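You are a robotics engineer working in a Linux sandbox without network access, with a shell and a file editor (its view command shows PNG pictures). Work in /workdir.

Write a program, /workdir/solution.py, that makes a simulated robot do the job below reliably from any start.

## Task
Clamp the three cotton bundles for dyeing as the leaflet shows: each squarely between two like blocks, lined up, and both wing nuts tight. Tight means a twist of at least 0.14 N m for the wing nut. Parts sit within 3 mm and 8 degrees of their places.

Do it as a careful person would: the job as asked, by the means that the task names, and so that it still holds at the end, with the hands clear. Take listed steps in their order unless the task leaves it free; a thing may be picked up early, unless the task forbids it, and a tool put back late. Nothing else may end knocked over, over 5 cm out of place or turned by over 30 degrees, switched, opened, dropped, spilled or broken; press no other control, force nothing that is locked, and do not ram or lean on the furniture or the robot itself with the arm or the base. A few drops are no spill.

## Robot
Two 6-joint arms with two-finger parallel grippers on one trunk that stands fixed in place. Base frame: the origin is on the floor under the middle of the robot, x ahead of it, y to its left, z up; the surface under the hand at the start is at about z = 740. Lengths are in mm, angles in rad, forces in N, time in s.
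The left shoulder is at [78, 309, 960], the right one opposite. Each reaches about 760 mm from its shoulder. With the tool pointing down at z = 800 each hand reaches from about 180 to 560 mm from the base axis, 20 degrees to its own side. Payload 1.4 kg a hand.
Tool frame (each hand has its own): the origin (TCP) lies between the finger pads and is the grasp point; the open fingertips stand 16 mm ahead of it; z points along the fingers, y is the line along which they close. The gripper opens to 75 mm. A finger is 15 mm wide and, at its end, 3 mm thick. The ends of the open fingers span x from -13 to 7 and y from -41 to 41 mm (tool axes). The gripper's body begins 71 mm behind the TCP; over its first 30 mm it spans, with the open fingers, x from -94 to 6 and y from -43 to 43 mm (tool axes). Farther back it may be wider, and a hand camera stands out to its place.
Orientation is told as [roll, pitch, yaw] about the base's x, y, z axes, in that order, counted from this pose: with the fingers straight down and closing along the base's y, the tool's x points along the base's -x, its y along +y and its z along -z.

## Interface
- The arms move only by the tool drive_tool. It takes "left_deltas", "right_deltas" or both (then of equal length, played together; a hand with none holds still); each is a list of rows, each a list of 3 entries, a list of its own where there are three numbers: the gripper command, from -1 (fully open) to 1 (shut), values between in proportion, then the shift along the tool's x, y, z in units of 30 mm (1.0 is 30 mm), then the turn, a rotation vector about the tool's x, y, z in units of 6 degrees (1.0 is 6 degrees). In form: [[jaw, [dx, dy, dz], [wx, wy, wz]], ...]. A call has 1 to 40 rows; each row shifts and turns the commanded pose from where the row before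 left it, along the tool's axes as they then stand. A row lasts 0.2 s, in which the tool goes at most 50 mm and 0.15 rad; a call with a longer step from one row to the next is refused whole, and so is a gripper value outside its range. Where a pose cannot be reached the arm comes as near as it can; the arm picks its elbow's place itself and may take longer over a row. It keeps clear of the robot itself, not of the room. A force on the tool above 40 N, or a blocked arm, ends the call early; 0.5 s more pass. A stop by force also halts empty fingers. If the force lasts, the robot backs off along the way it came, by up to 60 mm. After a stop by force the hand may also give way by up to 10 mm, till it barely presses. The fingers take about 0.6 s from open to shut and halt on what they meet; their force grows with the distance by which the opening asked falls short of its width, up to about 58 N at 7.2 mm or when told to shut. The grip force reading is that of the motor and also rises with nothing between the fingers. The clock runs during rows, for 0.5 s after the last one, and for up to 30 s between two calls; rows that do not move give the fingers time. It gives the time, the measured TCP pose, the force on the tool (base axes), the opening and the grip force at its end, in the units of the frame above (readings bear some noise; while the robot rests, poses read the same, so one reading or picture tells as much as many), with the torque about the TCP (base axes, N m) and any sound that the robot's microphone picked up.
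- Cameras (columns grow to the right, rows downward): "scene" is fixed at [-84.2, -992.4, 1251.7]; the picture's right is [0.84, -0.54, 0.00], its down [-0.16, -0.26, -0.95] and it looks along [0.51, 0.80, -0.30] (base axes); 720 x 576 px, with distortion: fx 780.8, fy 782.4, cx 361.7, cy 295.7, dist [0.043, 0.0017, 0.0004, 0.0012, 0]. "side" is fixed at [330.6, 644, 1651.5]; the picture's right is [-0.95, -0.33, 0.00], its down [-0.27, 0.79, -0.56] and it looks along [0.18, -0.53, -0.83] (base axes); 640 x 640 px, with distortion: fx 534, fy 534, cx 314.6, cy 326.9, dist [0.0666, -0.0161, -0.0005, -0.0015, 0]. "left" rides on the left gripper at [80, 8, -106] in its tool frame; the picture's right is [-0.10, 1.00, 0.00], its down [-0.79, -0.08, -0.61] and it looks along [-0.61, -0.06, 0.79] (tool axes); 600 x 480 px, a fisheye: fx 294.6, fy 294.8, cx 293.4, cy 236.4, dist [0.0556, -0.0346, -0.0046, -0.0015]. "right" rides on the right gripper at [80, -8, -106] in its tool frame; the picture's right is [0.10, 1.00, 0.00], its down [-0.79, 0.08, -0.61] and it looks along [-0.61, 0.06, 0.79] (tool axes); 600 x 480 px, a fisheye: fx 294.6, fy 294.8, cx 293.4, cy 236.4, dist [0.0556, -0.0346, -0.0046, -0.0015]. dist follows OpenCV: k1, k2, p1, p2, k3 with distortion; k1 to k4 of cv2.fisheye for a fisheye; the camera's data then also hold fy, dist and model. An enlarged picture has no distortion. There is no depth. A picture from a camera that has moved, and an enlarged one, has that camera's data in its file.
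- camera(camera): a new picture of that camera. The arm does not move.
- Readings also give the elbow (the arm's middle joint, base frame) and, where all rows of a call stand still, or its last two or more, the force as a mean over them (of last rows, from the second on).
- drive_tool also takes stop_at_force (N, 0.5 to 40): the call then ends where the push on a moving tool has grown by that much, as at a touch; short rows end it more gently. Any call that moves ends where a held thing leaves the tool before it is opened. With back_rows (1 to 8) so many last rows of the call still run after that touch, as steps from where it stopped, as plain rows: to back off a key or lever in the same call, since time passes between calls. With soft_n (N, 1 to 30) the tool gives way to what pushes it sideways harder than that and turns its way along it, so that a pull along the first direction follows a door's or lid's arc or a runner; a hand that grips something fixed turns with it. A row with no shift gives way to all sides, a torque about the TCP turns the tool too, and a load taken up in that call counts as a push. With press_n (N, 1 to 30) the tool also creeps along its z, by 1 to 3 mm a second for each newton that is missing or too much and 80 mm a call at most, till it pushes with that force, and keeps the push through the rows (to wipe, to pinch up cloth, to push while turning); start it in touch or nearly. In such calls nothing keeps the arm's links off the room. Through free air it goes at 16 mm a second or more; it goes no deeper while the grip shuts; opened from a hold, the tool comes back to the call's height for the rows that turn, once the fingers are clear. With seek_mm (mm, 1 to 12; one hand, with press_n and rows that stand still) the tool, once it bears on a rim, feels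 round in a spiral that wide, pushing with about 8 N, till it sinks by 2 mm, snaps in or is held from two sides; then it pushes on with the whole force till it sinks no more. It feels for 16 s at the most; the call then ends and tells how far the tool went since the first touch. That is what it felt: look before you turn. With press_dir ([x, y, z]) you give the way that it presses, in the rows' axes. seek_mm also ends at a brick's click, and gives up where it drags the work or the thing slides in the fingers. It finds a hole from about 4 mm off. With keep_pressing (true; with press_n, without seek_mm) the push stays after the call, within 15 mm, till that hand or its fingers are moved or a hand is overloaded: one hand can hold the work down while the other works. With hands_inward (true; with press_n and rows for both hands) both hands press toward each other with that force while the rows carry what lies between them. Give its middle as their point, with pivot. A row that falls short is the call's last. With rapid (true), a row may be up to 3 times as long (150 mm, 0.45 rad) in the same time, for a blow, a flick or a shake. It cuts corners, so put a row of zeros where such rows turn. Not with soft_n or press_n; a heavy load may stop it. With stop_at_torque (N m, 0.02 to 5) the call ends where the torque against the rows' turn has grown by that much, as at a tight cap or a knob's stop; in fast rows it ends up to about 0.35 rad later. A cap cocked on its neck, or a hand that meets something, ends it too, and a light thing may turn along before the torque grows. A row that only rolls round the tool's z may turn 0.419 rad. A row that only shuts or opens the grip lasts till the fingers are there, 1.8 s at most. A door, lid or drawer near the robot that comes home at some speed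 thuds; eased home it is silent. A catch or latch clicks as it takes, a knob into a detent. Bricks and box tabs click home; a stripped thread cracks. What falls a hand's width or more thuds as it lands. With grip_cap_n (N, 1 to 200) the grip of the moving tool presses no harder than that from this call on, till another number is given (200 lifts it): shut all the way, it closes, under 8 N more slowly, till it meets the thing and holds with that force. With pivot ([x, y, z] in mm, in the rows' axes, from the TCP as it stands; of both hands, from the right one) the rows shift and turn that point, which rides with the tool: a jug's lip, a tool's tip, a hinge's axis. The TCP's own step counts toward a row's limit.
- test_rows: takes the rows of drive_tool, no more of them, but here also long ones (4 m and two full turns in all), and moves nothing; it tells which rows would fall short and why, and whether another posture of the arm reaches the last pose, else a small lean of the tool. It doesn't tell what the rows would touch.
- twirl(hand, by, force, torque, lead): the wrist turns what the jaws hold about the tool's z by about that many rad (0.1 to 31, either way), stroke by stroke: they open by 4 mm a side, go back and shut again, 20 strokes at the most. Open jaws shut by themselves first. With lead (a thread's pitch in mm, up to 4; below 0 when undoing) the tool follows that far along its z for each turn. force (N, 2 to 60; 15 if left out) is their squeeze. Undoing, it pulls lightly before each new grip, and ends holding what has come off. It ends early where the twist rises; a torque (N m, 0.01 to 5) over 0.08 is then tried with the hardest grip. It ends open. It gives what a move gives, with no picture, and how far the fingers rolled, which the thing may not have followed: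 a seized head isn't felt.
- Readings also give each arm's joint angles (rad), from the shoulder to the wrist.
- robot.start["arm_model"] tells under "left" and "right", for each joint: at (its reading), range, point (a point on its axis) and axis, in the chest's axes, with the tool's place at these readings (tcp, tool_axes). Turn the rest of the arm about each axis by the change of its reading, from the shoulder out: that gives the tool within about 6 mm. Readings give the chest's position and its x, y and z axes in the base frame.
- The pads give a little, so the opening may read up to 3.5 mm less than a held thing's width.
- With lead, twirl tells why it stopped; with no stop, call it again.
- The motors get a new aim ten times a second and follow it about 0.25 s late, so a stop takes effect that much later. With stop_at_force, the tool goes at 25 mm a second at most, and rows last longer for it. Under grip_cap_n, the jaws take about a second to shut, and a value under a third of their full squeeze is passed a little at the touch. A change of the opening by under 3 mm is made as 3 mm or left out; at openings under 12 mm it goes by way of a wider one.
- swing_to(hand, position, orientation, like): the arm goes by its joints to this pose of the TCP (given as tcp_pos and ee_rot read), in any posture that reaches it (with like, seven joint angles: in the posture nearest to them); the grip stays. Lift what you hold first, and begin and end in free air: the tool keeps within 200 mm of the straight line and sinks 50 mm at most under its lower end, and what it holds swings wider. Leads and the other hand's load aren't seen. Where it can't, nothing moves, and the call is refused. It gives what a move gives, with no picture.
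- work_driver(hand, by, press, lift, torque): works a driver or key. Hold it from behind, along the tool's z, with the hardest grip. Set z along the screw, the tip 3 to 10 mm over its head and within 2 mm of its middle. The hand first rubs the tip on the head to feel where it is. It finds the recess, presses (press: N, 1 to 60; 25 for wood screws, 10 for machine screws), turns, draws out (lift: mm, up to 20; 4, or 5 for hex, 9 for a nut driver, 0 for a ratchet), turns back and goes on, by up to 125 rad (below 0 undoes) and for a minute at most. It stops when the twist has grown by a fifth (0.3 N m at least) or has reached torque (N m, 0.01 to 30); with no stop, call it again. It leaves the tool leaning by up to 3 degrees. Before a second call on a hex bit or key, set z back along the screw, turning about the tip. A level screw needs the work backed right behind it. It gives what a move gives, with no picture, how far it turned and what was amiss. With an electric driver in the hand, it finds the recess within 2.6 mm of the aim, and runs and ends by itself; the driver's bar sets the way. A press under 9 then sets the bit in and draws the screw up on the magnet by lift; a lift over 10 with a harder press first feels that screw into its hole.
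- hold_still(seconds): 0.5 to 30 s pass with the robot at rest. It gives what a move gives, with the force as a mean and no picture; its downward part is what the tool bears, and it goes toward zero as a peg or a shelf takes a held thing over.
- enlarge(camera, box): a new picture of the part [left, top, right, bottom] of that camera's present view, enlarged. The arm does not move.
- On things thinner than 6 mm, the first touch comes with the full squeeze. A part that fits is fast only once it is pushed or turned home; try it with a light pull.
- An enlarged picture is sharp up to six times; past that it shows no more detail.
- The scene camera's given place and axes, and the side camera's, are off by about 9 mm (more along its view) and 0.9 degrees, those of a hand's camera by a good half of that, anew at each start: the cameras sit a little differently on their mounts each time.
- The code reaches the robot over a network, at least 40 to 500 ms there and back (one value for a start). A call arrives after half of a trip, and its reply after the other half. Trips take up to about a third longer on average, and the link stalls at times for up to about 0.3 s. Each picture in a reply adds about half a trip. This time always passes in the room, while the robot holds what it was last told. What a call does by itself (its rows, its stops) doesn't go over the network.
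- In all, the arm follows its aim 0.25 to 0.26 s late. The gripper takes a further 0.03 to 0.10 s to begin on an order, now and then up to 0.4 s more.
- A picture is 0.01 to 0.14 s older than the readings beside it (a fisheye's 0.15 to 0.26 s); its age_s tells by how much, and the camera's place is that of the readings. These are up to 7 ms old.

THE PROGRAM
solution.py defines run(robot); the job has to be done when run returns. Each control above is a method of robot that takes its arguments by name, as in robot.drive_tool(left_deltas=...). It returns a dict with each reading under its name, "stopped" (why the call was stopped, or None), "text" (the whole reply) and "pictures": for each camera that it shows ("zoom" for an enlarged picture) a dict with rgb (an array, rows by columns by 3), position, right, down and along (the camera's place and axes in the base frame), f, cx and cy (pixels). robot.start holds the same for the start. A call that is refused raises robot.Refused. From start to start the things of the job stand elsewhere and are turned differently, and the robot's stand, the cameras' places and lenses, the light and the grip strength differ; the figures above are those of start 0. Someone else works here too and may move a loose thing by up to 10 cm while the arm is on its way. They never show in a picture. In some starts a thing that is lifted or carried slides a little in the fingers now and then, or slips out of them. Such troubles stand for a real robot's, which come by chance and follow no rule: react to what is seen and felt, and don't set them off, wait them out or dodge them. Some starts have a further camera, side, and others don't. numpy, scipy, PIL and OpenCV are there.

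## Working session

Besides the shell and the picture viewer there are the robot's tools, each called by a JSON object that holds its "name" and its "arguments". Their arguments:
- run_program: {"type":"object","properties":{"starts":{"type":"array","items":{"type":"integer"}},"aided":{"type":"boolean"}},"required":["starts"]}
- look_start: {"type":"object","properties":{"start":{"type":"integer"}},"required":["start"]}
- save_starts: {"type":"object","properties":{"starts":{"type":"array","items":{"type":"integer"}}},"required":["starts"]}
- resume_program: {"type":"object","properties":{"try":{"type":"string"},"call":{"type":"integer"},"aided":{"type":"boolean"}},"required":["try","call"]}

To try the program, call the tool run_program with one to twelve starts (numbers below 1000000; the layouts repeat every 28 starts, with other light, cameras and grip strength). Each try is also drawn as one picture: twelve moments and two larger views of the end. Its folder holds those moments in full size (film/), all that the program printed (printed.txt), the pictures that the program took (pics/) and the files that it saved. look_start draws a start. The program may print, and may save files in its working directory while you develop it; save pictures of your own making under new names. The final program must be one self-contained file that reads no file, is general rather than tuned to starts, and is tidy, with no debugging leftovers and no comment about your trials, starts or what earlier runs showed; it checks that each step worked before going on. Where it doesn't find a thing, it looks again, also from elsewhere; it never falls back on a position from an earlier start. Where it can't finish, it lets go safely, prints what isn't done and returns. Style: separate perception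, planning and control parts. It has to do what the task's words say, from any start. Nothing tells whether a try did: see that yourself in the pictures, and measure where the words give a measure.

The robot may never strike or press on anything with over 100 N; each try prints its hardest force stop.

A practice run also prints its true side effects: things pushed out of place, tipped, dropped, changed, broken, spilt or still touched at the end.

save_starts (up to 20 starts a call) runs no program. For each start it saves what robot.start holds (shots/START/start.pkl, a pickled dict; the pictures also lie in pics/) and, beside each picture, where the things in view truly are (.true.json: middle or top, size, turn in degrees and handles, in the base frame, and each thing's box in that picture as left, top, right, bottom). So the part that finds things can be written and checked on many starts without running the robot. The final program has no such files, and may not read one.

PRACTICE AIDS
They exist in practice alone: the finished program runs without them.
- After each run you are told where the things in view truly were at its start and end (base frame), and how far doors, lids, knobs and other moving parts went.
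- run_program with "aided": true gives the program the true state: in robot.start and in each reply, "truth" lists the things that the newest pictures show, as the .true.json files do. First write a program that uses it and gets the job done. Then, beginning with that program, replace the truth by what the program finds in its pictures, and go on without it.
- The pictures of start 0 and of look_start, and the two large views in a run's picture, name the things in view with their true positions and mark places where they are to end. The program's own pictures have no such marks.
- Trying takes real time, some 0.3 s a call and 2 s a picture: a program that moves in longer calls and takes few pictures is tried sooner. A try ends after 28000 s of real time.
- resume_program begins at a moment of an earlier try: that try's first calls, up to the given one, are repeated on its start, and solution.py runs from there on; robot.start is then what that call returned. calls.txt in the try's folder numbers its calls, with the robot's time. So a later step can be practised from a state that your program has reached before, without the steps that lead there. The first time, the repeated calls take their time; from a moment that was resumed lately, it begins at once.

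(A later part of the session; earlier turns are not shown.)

```bash
cd /workdir && grep -E "OBS|VERDICT|Error|TROUBLE" runs/078_start290/log.txt | cut -c1-200 | sed 's/  */ /g'
```

```text
[521 979s] OBS first base (-2.6 8.2 2.6|-0.2 0.3 -2.2) dx [-0. -0. 0. nan -0. 0.] dy [ 0. 0. 0. nan 0. -0.] y [ 6.2 2.7 2.5 nan 1.3 -1.5]
[522 979s] OBS again base (0.1 -0.2 0.0|0.0 -0.0 0.1) dx [-0.2 -0.1 0.1 nan -0.5 -0.7] dy [ 2. 0.2 -0.3 nan 1.7 1.5] y [ 8.2 2.9 2.2 nan 3. -0. ]
[523 979s] VERDICT ro(1 1|0) sq(1 1|-1) tr(1 0|-0) bu(1 1|0) bu(1 1|0) bu(1 1|0) ro(1 1|-0) sq(-1 1|0) tr(-1 1|-0) ba(1 -1|0) nu(-0 -0|832) nu(1 1|832)
[527 992s] OBS released base (-0.2 1.9 0.5|0.0 0.1 -0.4) dx [-1. -0.7 0. nan -1.2 -1. ] dy [ 1.2 0.6 -0.8 nan 1.3 1.2] y [9.5 3.4 1.4 nan 4.3 1.2]
[534 1004s] OBS gripped base (0.0 -1.3 -0.1|-0.0 -0.1 0.4) dx [-0.5 -0.2 -1.3 nan -0.5 -1.2] dy [-1. -0.4 0.3 nan 0.6 0.4] y [8.5 3. 1.7 nan 4.8 1.6]
[536 1012s] OBS turned base (-0.2 1.2 0.9|-1.3 0.0 -0.4) dx [ 0.3 0.1 -0.3 nan 0.3 -0.1] dy [-1. -0.2 0.6 nan -0.1 0.3] y [7.5 2.8 2.3 nan 4.7 1.8]
[538 1015s] OBS released base (-0.1 0.6 -0.6|1.2 0.0 -0.2) dx [-0.4 -0. 0.8 nan -0.6 -0.4] dy [ 1.1 0.5 -0.8 nan 0.8 0.9] y [8.5 3.3 1.5 nan 5.5 2.7]
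[545 1031s] OBS gripped base (0.3 -0.1 -0.1|-0.0 -0.0 0.1) dx [-0. 0.1 -1.3 nan -0.1 -0.2] dy [0.4 0. 1.6 nan 0.7 0.5] y [8.9 3.3 3.1 nan 6.1 3.2]
[547 1040s] OBS turned base (-0.8 3.1 0.9|-0.4 0.2 -0.8) dx [-1. -1.5 -1.6 nan -1.4 -1. ] dy [1.2 1.5 1. nan 0.4 0.6] y [10.1 4.8 4.1 nan 6.6 3.8]
[549 1043s] OBS released base (0.0 0.6 -0.3|0.6 0.0 -0.2) dx [-0.7 -0.5 -0.2 nan -1.1 -0.9] dy [ 1.2 0.5 -0.1 nan 1. 1. ] y [11.3 5.3 4. nan 7.6 4.8]
[556 1059s] OBS gripped base (-0.0 -0.1 -0.1|-0.0 -0.0 0.2) dx [ 0.3 0.4 -0.1 nan -0.1 -0.3] dy [ 0.3 -0.1 0.6 nan 0.9 0.9] y [11.6 5.3 4.6 nan 8.5 5.7]
[558 1068s] OBS turned base (0.5 -1.2 0.0|-0.5 -0.1 0.3) dx [0.7 0.5 0.7 nan 0.5 0.3] dy [-1.6 -0.4 -0.5 nan 0. -0.1] y [10. 4.9 4.1 nan 8.5 5.6]
[560 1071s] OBS released base (-0.6 1.8 0.0|0.5 0.1 -0.5) dx [-0.9 -0.7 -0.7 nan -1.1 -0.6] dy [1.7 0.8 0.4 nan 0.7 0.6] y [11.8 5.7 4.5 nan 9.2 6.1]
[567 1087s] OBS gripped base (1.0 -1.7 -0.5|-0.0 -0.1 0.5) dx [0.5 0.7 0.4 nan 0.7 0.4] dy [-0.8 -0.8 0.4 nan 0.2 -0.1] y [11. 4.9 5. nan 9.4 6. ]
[569 1096s] OBS turned base (-0.2 0.9 0.4|-0.5 0.1 -0.2) dx [ 0.1 -0.3 -0.3 nan 0. -0. ] dy [-0.9 0.1 0.1 nan -0.4 -0.2] y [10.2 4.9 5. nan 9.1 5.8]
[571 1098s] OBS released base (0.0 -0.0 -0.4|0.5 -0.0 0.1) dx [-0.1 0. 0.4 nan -0.1 -0.1] dy [ 0.8 0.4 -0.3 nan 0.4 0.3] y [10.9 5.3 4.7 nan 9.5 6.2]
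[578 1115s] OBS gripped base (0.6 -2.1 -0.4|-0.0 -0.1 0.6) dx [1. 1.1 1.2 nan 1.4 0.8] dy [-0.9 -0.9 -0.7 nan -0.7 -0.3] y [10. 4.4 4.1 nan 8.8 5.9]
[581 1125s] OBS turned base (-0.1 0.6 0.2|-0.2 0.1 -0.3) dx [-0.4 -0.3 -0.1 nan -0.1 0.2] dy [-0.2 0.1 0.1 nan -0.5 -0.5] y [9.8 4.5 4.2 nan 8.2 5.4]
[583 1128s] OBS released base (-0.0 0.2 -0.1|0.3 -0.0 0.1) dx [ 0.1 0.1 0.5 nan -0. -0.1] dy [ 0.3 -0.2 -1. nan 0.1 -0.1] y [10.2 4.3 3.2 nan 8.3 5.3]
[590 1144s] OBS gripped base (1.0 -1.9 -0.5|0.0 -0.1 0.5) dx [0.6 1. 0.4 nan 1.1 0.9] dy [-0.9 -0.8 0.2 nan -0.6 -0.5] y [9.3 3.4 3.4 nan 7.6 4.7]
[592 1153s] OBS turned base (-0.1 0.5 0.5|-0.8 0.0 -0.2) dx [ 0.2 -0.3 0.1 nan 0.4 0.2] dy [-0.9 0.2 -0. nan -0.9 -0.7] y [8.4 3.7 3.4 nan 6.7 4.1]
[594 1156s] OBS released base (-0.0 0.4 -0.4|0.8 0.0 -0.1) dx [-0.3 0.1 -0.2 nan -0.2 0.1] dy [ 0.4 -0.4 0.1 nan 0.1 -0.1] y [8.8 3.2 3.5 nan 6.7 3.9]
[601 1173s] OBS gripped base (0.4 -1.9 -0.5|0.0 -0.1 0.6) dx [1. 1. 1.5 nan 1.3 0.5] dy [-1.2 -0.6 -0.8 nan -0.7 -0.5] y [7.7 2.6 2.7 nan 6. 3.5]
[603 1181s] OBS turned base (-0.2 0.6 0.3|-0.4 0.0 -0.1) dx [-0.2 -0.4 -0.1 nan 1.1 -0.2] dy [0.2 0.5 0.4 nan 0.2 0. ] y [7.9 3.1 3.2 nan 6.2 3.5]
[605 1184s] OBS released base (0.1 0.0 -0.3|0.4 0.0 -0.0) dx [0. 0.1 0.1 nan 0.3 0.1] dy [ 0. -0.1 0.1 nan 0.2 0.2] y [7.9 3. 3.3 nan 6.4 3.7]
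[612 1200s] OBS gripped base (0.2 -0.6 -0.3|0.0 -0.0 0.2) dx [0.3 0.4 0.2 nan 0.1 0.3] dy [-0.3 -0.4 -0. nan -0.3 -0.3] y [7.6 2.7 3.2 nan 6.1 3.4]
[614 1209s] OBS turned base (0.2 -0.8 0.1|-0.5 -0.0 0.2) dx [0.1 0.2 0.3 nan 0.2 0.3] dy [-0.3 -0. -0.2 nan -0.7 -0.5] y [7.3 2.6 3. nan 5.4 2.9]
[616 1212s] OBS released base (-0.1 0.3 -0.3|0.5 0.0 -0.1) dx [0.1 0.2 0.2 nan 0.4 0.2] dy [-0.1 -0.4 -0.1 nan -0.1 -0.2] y [7.2 2.3 2.9 nan 5.2 2.7]
[623 1228s] OBS gripped base (-0.0 0.3 0.0|-0.0 0.0 0.0) dx [-0.2 -0.2 -0. nan -0.1 -0.1] dy [ 0.2 0. -0.2 nan -0. -0.1] y [7.4 2.3 2.7 nan 5.2 2.6]
[625 1237s] OBS turned base (0.5 -1.9 0.3|-1.2 -0.1 0.5) dx [0.8 0.9 0.7 nan 0.6 0.7] dy [-1.7 -0.7 -0.6 nan -0.9 -0.7] y [5.8 1.6 2.1 nan 4.2 2. ]
[627 1240s] OBS released base (-0.1 0.5 -0.7|1.2 0.0 -0.1) dx [0.1 0. 0. nan 0.2 0.1] dy [-0.1 -0.3 0.1 nan -0.3 -0.1] y [5.6 1.3 2.2 nan 3.9 1.9]
[634 1256s] OBS gripped base (-0.8 -0.1 -0.0|0.1 0.0 0.2) dx [-0.4 -0.7 -0.8 nan -0.7 -0.5] dy [-0.2 -0.5 0.2 nan -0.5 -0.4] y [5.5 0.8 2.4 nan 3.4 1.5]
[651 1287s] OBS turned base (0.0 -1.7 0.5|-1.5 -0.1 0.3) dx [0.8 0.7 1. nan 0.9 0.9] dy [-2.1 -0.5 -1.1 nan -1.3 -1. ] y [3.4 0.3 1.2 nan 2.2 0.5]
[653 1290s] OBS released base (0.0 0.8 -0.9|1.7 0.0 -0.1) dx [ 0.2 0.1 -0.2 nan 0.1 0.4] dy [ 0.3 -0.5 0.8 nan -0.3 0.2] y [ 3.7 -0.3 2. nan 1.9 0.8]
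[660 1306s] OBS gripped base (-0.3 0.6 0.2|-0.2 0.0 -0.2) dx [-0.3 -0.6 -0.7 nan -0.2 -0.2] dy [0.7 0.8 0.9 nan 0.4 0.3] y [4.4 0.5 2.9 nan 2.2 1.1]
[677 1336s] OBS turned base (0.2 0.1 0.3|-0.6 0.0 -0.1) dx [-0.2 -0.2 0.1 nan -0.1 -0.2] dy [1. 0.6 0. nan 0.3 0.4] y [5.4 1.1 2.9 nan 2.5 1.5]
[679 1340s] OBS released base (0.1 -0.1 -0.4|0.6 -0.0 0.1) dx [ 0.1 0.2 -0.1 nan 0. -0.1] dy [-0.3 -0.6 0.2 nan 0.1 0.2] y [5.1 0.5 3.1 nan 2.7 1.7]
[686 1357s] OBS gripped base (0.2 0.5 0.0|0.0 0.0 -0.1) dx [ 0. -0. 0. nan -0.1 -0.1] dy [-0.1 0.1 0.2 nan 0.1 0.2] y [5. 0.6 3.3 nan 2.8 1.9]
[701 1378s] OBS turned base (1.3 -14.0 0.4|0.3 -0.1 -4.9) dx [-0.7 -0.2 -0.3 nan -0.4 -0. ] dy [ 0.2 0. 1. nan 0.2 -0.3] y [5.2 0.7 4.3 nan 3. 1.6]
[704 1385s] OBS done base (0.3 -0.8 -0.5|-0.3 -0.0 0.2) dx [0.3 0.4 0.1 nan 0.2 0.3] dy [-0.4 -0.4 0.2 nan -0.3 -0.4] y [4.8 0.3 4.5 nan 2.7 1.2]
[705 1385s] VERDICT ro(0 0|-0) sq(-1 1|0) tr(-0 1|-0) bu(0 2|0) bu(0 0|1) bu(-1 2|-1) ro(0 2|-0) sq(-2 0|1) tr(-2 3|-0) ba(-1 1|0) nu(0 1|826) nu(-0 -1|832)
[706 1385s] VERDICT ro(0 0|-0) sq(-1 1|0) tr(-0 1|-0) bu(0 2|0) bu(0 0|1) bu(-1 2|-1) ro(0 2|-0) sq(-2 0|1) tr(-2 3|-0) ba(-1 1|0) nu(0 1|826) nu(-0 -1|832)
[710 1394s] OBS released base (0.2 -0.5 -0.2|0.1 -0.0 0.0) dx [ 0.4 0.4 -0.1 nan 0.3 0.3] dy [-0.9 -0.3 0.4 nan -0.3 -0.3] y [ 3.9 -0. 4.9 nan 2.4 1. ]
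[717 1405s] OBS gripped base (0.0 0.8 0.0|0.0 0.0 0.1) dx [-0. -0.1 0.1 nan -0.1 -0.3] dy [-0. 0.2 -0.1 nan 0.1 -0.1] y [3.9 0.1 4.9 nan 2.5 0.8]
[719 1415s] OBS turned base (-0.2 1.0 0.3|-0.6 -0.0 0.6) dx [0.1 0.1 0.6 nan 0.1 0.2] dy [ 0. -0.1 -0.4 nan -0.2 -0.2] y [ 4. -0. 4.5 nan 2.3 0.7]
[721 1418s] OBS released base (-0.3 0.8 -0.2|0.6 0.0 -0.2) dx [-0.3 -0.2 -0.4 nan -0.2 -0. ] dy [0.3 0.1 0.5 nan 0.3 0.2] y [4.2 0.1 5. nan 2.6 0.9]
[728 1434s] OBS gripped base (0.2 -0.0 -0.1|-0.0 -0.0 0.2) dx [ 0.1 0.1 0. nan 0.1 -0.1] dy [-0.2 -0.1 0.3 nan -0.2 0.1] y [ 4. -0.1 5.3 nan 2.4 1. ]
[730 1444s] OBS turned base (0.2 -1.3 -0.3|-0.0 -0.0 0.2) dx [0.4 0.5 0.2 nan 0.6 0.4] dy [-0.5 -0.3 0.2 nan -0.7 -0.2] y [ 3.5 -0.4 5.5 nan 1.7 0.7]
[732 1446s] OBS released base (-1.0 2.6 0.5|0.0 0.1 -0.6) dx [-0.7 -0.9 -0.7 nan -0.6 -0.4] dy [ 1. 0.7 -0.1 nan 0.5 0.2] y [4.5 0.3 5.4 nan 2.1 1. ]
[739 1462s] OBS gripped base (0.8 -1.5 -0.3|-0.1 -0.1 0.4) dx [0.4 0.4 0.5 nan 0.2 0.1] dy [-0.6 -0.3 -0.1 nan -0.2 -0.2] y [ 3.9 -0.1 5.3 nan 1.9 0.8]
[742 1472s] OBS turned base (-1.2 -0.0 0.1|0.1 0.0 -0.4) dx [-0.1 -0.1 -0. nan -0.1 -0. ] dy [ 0.3 0.1 -0.2 nan 0.2 -0. ] y [4.2 0. 5.1 nan 2.1 0.8]
[744 1475s] OBS released base (-0.0 0.0 -0.0|0.0 0.0 -0.0) dx [-0. -0. 0. nan -0.1 0. ] dy [0.1 0.1 0. nan 0.1 0. ] y [4.3 0.1 5.1 nan 2.2 0.8]
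[751 1491s] OBS gripped base (0.3 0.0 -0.0|-0.1 -0.0 0.3) dx [ 0.1 0.1 0.1 nan 0. -0. ] dy [-0.3 -0.3 0.1 nan -0.1 -0.4] y [ 4. -0.2 5.2 nan 2.1 0.4]
[753 1500s] OBS turned base (-0.5 0.5 0.2|-0.2 0.0 -0.2) dx [-0.1 -0.2 -0. nan -0.1 0. ] dy [ 0.3 0.2 -0.3 nan 0.1 -0. ] y [ 4.2 -0. 5. nan 2.2 0.3]
[755 1503s] OBS released base (0.2 -0.4 -0.2|0.2 -0.0 0.1) dx [ 0.1 0.2 -0.1 nan 0.1 0.1] dy [-0.3 -0.1 0.3 nan -0. -0. ] y [ 3.9 -0.1 5.3 nan 2.2 0.3]
[762 1519s] OBS gripped base (-0.0 0.1 0.0|0.0 0.0 -0.0) dx [-0. 0. 0.1 nan -0. 0. ] dy [-0. -0.1 -0.1 nan -0. -0.1] y [ 3.9 -0.2 5.2 nan 2.2 0.3]
[764 1528s] OBS turned base (-0.2 -0.7 0.0|-0.2 -0.0 -0.1) dx [0.1 0.1 0.1 nan 0. 0.1] dy [-0.1 -0. -0.3 nan -0. -0.2] y [ 3.8 -0.2 4.9 nan 2.2 0.1]
[766 1531s] OBS released base (0.1 -0.4 -0.2|0.2 -0.0 0.1) dx [0.1 0.1 0.1 nan 0.2 0.2] dy [-0.3 -0. 0.1 nan -0.2 -0.2] y [ 3.5 -0.3 5. nan 1.9 -0.1]
[773 1547s] OBS gripped base (0.3 -0.1 -0.1|-0.0 -0.0 0.2) dx [0. 0.1 0.1 nan 0.2 0. ] dy [ 0.2 -0.3 0. nan -0.5 -0.3] y [ 3.7 -0.6 5. nan 1.4 -0.4]
[775 1556s] OBS turned base (0.2 0.6 -0.0|-0.1 -0.0 0.5) dx [0.1 0.1 0.3 nan 0.3 0. ] dy [-0. -0.1 -0.1 nan -0.4 -0.1] y [ 3.7 -0.6 4.9 nan 1. -0.5]
[777 1559s] OBS released base (-0.0 0.2 -0.0|0.1 0.0 -0.1) dx [-0.1 -0. -0.1 nan -0. 0.1] dy [-0. -0. 0. nan -0. -0.1] y [ 3.7 -0.7 5. nan 1. -0.6]
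[784 1575s] OBS gripped base (-0.6 1.7 0.3|0.0 0.1 -0.3) dx [-0.3 -0.5 -0.6 nan -0.4 -0.2] dy [0.3 0.4 0.4 nan 0.4 0.1] y [ 4. -0.3 5.3 nan 1.4 -0.5]
[786 1584s] OBS turned base (-0.3 0.1 0.3|-0.5 0.0 -0.1) dx [-0.1 -0.2 0.1 nan -0.2 -0.1] dy [ 0.2 0.2 -0.5 nan 0.4 0.1] y [ 4.2 -0.1 4.8 nan 1.8 -0.4]
[788 1586s] OBS released base (0.4 -1.2 -0.6|0.5 -0.1 0.3) dx [0.4 0.6 0.3 nan 0.4 0.3] dy [-0.3 -0.3 0.4 nan -0.1 0.1] y [ 3.9 -0.4 5.3 nan 1.7 -0.3]
[795 1602s] OBS gripped base (0.3 -0.7 -0.0|-0.0 -0.0 0.0) dx [ 0. 0.2 -0.1 nan 0.2 0.1] dy [-0. -0.2 0.3 nan -0.4 -0.1] y [ 3.9 -0.6 5.6 nan 1.3 -0.4]
[798 1613s] OBS turned base (-3.8 3.0 0.5|-0.1 0.1 -0.2) dx [-0.5 -0.7 -0.5 nan -0.5 -0.3] dy [0.9 0.5 0.4 nan 0.6 0.2] y [ 4.8 -0.1 5.9 nan 2. -0.2]
[800 1616s] OBS released base (0.3 -0.8 -0.3|0.2 -0.0 0.2) dx [0.2 0.2 0.2 nan 0.1 0.1] dy [-0.5 -0. 0.1 nan 0.1 0.1] y [ 4.3 -0.1 6. nan 2.1 -0.1]
[807 1632s] OBS gripped base (0.5 -1.1 -0.2|0.1 -0.0 0.3) dx [0.3 0.4 0. nan 0.4 0.2] dy [-0.6 -0.4 0.3 nan -0.5 -0.3] y [ 3.8 -0.5 6.3 nan 1.5 -0.4]
[809 1642s] OBS turned base (-0.6 -0.6 0.4|-0.7 0.0 -0.4) dx [ 0. -0.1 0.5 nan 0.2 -0. ] dy [-0.1 0.1 -1.1 nan -0.3 -0.1] y [ 3.7 -0.4 5.2 nan 1.2 -0.5]
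[811 1645s] OBS released base (-0.2 0.6 -0.3|0.6 0.0 -0.1) dx [-0.2 -0.3 -0.5 nan -0.2 0.1] dy [0.6 0.2 0.7 nan 0.2 0.1] y [ 4.2 -0.2 5.9 nan 1.4 -0.4]
[818 1660s] OBS gripped base (-0.1 -0.1 -0.0|-0.0 0.0 -0.2) dx [-0. -0. -0.1 nan -0. 0. ] dy [-0. 0.1 0.1 nan 0.4 0.3] y [ 4.2 -0.1 6. nan 1.8 -0.1]
[820 1669s] OBS turned base (0.1 -0.2 0.1|-0.3 -0.0 0.1) dx [ 0.1 0. 0.3 nan -0. 0. ] dy [-0.1 -0. -0.4 nan 0.1 0. ] y [ 4.1 -0.1 5.5 nan 1.9 -0.1]
[822 1672s] OBS released base (-0.1 0.3 -0.1|0.3 0.0 -0.0) dx [-0.1 -0. -0.2 nan -0.1 -0. ] dy [0.1 0.1 0.3 nan 0.2 0.2] y [ 4.2 -0. 5.8 nan 2. 0.1]
[829 1688s] OBS gripped base (0.2 -0.0 -0.1|0.0 -0.0 0.2) dx [ 0.1 0.1 0.2 nan 0.1 -0.1] dy [-0.2 -0.3 -0.1 nan -0.1 -0.2] y [ 4. -0.4 5.7 nan 1.9 -0.1]
[845 1717s] OBS turned base (-1.0 0.9 0.5|-0.4 0.1 -0.6) dx [-0.4 -0.6 -0.4 nan -0.4 -0.3] dy [ 0.6 0.7 -0.1 nan 0.5 0.3] y [4.6 0.3 5.6 nan 2.4 0.2]
[847 1720s] OBS released base (0.2 -0.5 -0.3|0.4 -0.0 0.2) dx [ 0.2 0.2 0.2 nan -0.1 0.1] dy [-0. -0.1 -0. nan 0.3 0.2] y [4.6 0.1 5.6 nan 2.7 0.3]
[854 1736s] OBS gripped base (0.3 -0.6 -0.0|-0.0 -0.0 0.1) dx [ 0.1 0.2 -0.2 nan 0.2 -0. ] dy [-0.1 -0.3 0.5 nan -0.4 -0.1] y [ 4.5 -0.2 6. nan 2.3 0.2]
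[872 1764s] OBS turned base (-1.1 4.6 -0.4|-0.1 -0.0 -3.7) dx [ 0.1 0.5 -0.2 nan 0.4 0.5] dy [-0.3 0. -1.8 nan -0.3 0.1] y [ 4.2 -0.1 4.2 nan 2. 0.4]
[875 1770s] OBS done base (-0.3 0.6 0.1|0.0 0.0 -0.2) dx [-0.2 -0.2 -0.1 nan -0.1 0.1] dy [ 0.2 0.1 -0.1 nan -0. -0.1] y [ 4.4 -0.1 4.1 nan 2. 0.3]
[876 1770s] VERDICT ro(0 -1|-0) sq(-1 -1|0) tr(-0 1|-0) bu(-0 0|1) bu(-1 -1|2) bu(-1 3|0) ro(0 1|-0) sq(-1 -0|1) tr(-3 3|-0) ba(-0 0|0) nu(0 -1|826) nu(1 1|826)
[877 1770s] VERDICT ro(0 -1|-0) sq(-1 -1|0) tr(-0 1|-0) bu(-0 0|1) bu(-1 -1|2) bu(-1 3|0) ro(0 1|-0) sq(-1 -0|1) tr(-3 3|-0) ba(-0 0|0) nu(0 -1|826) nu(1 1|826)
```

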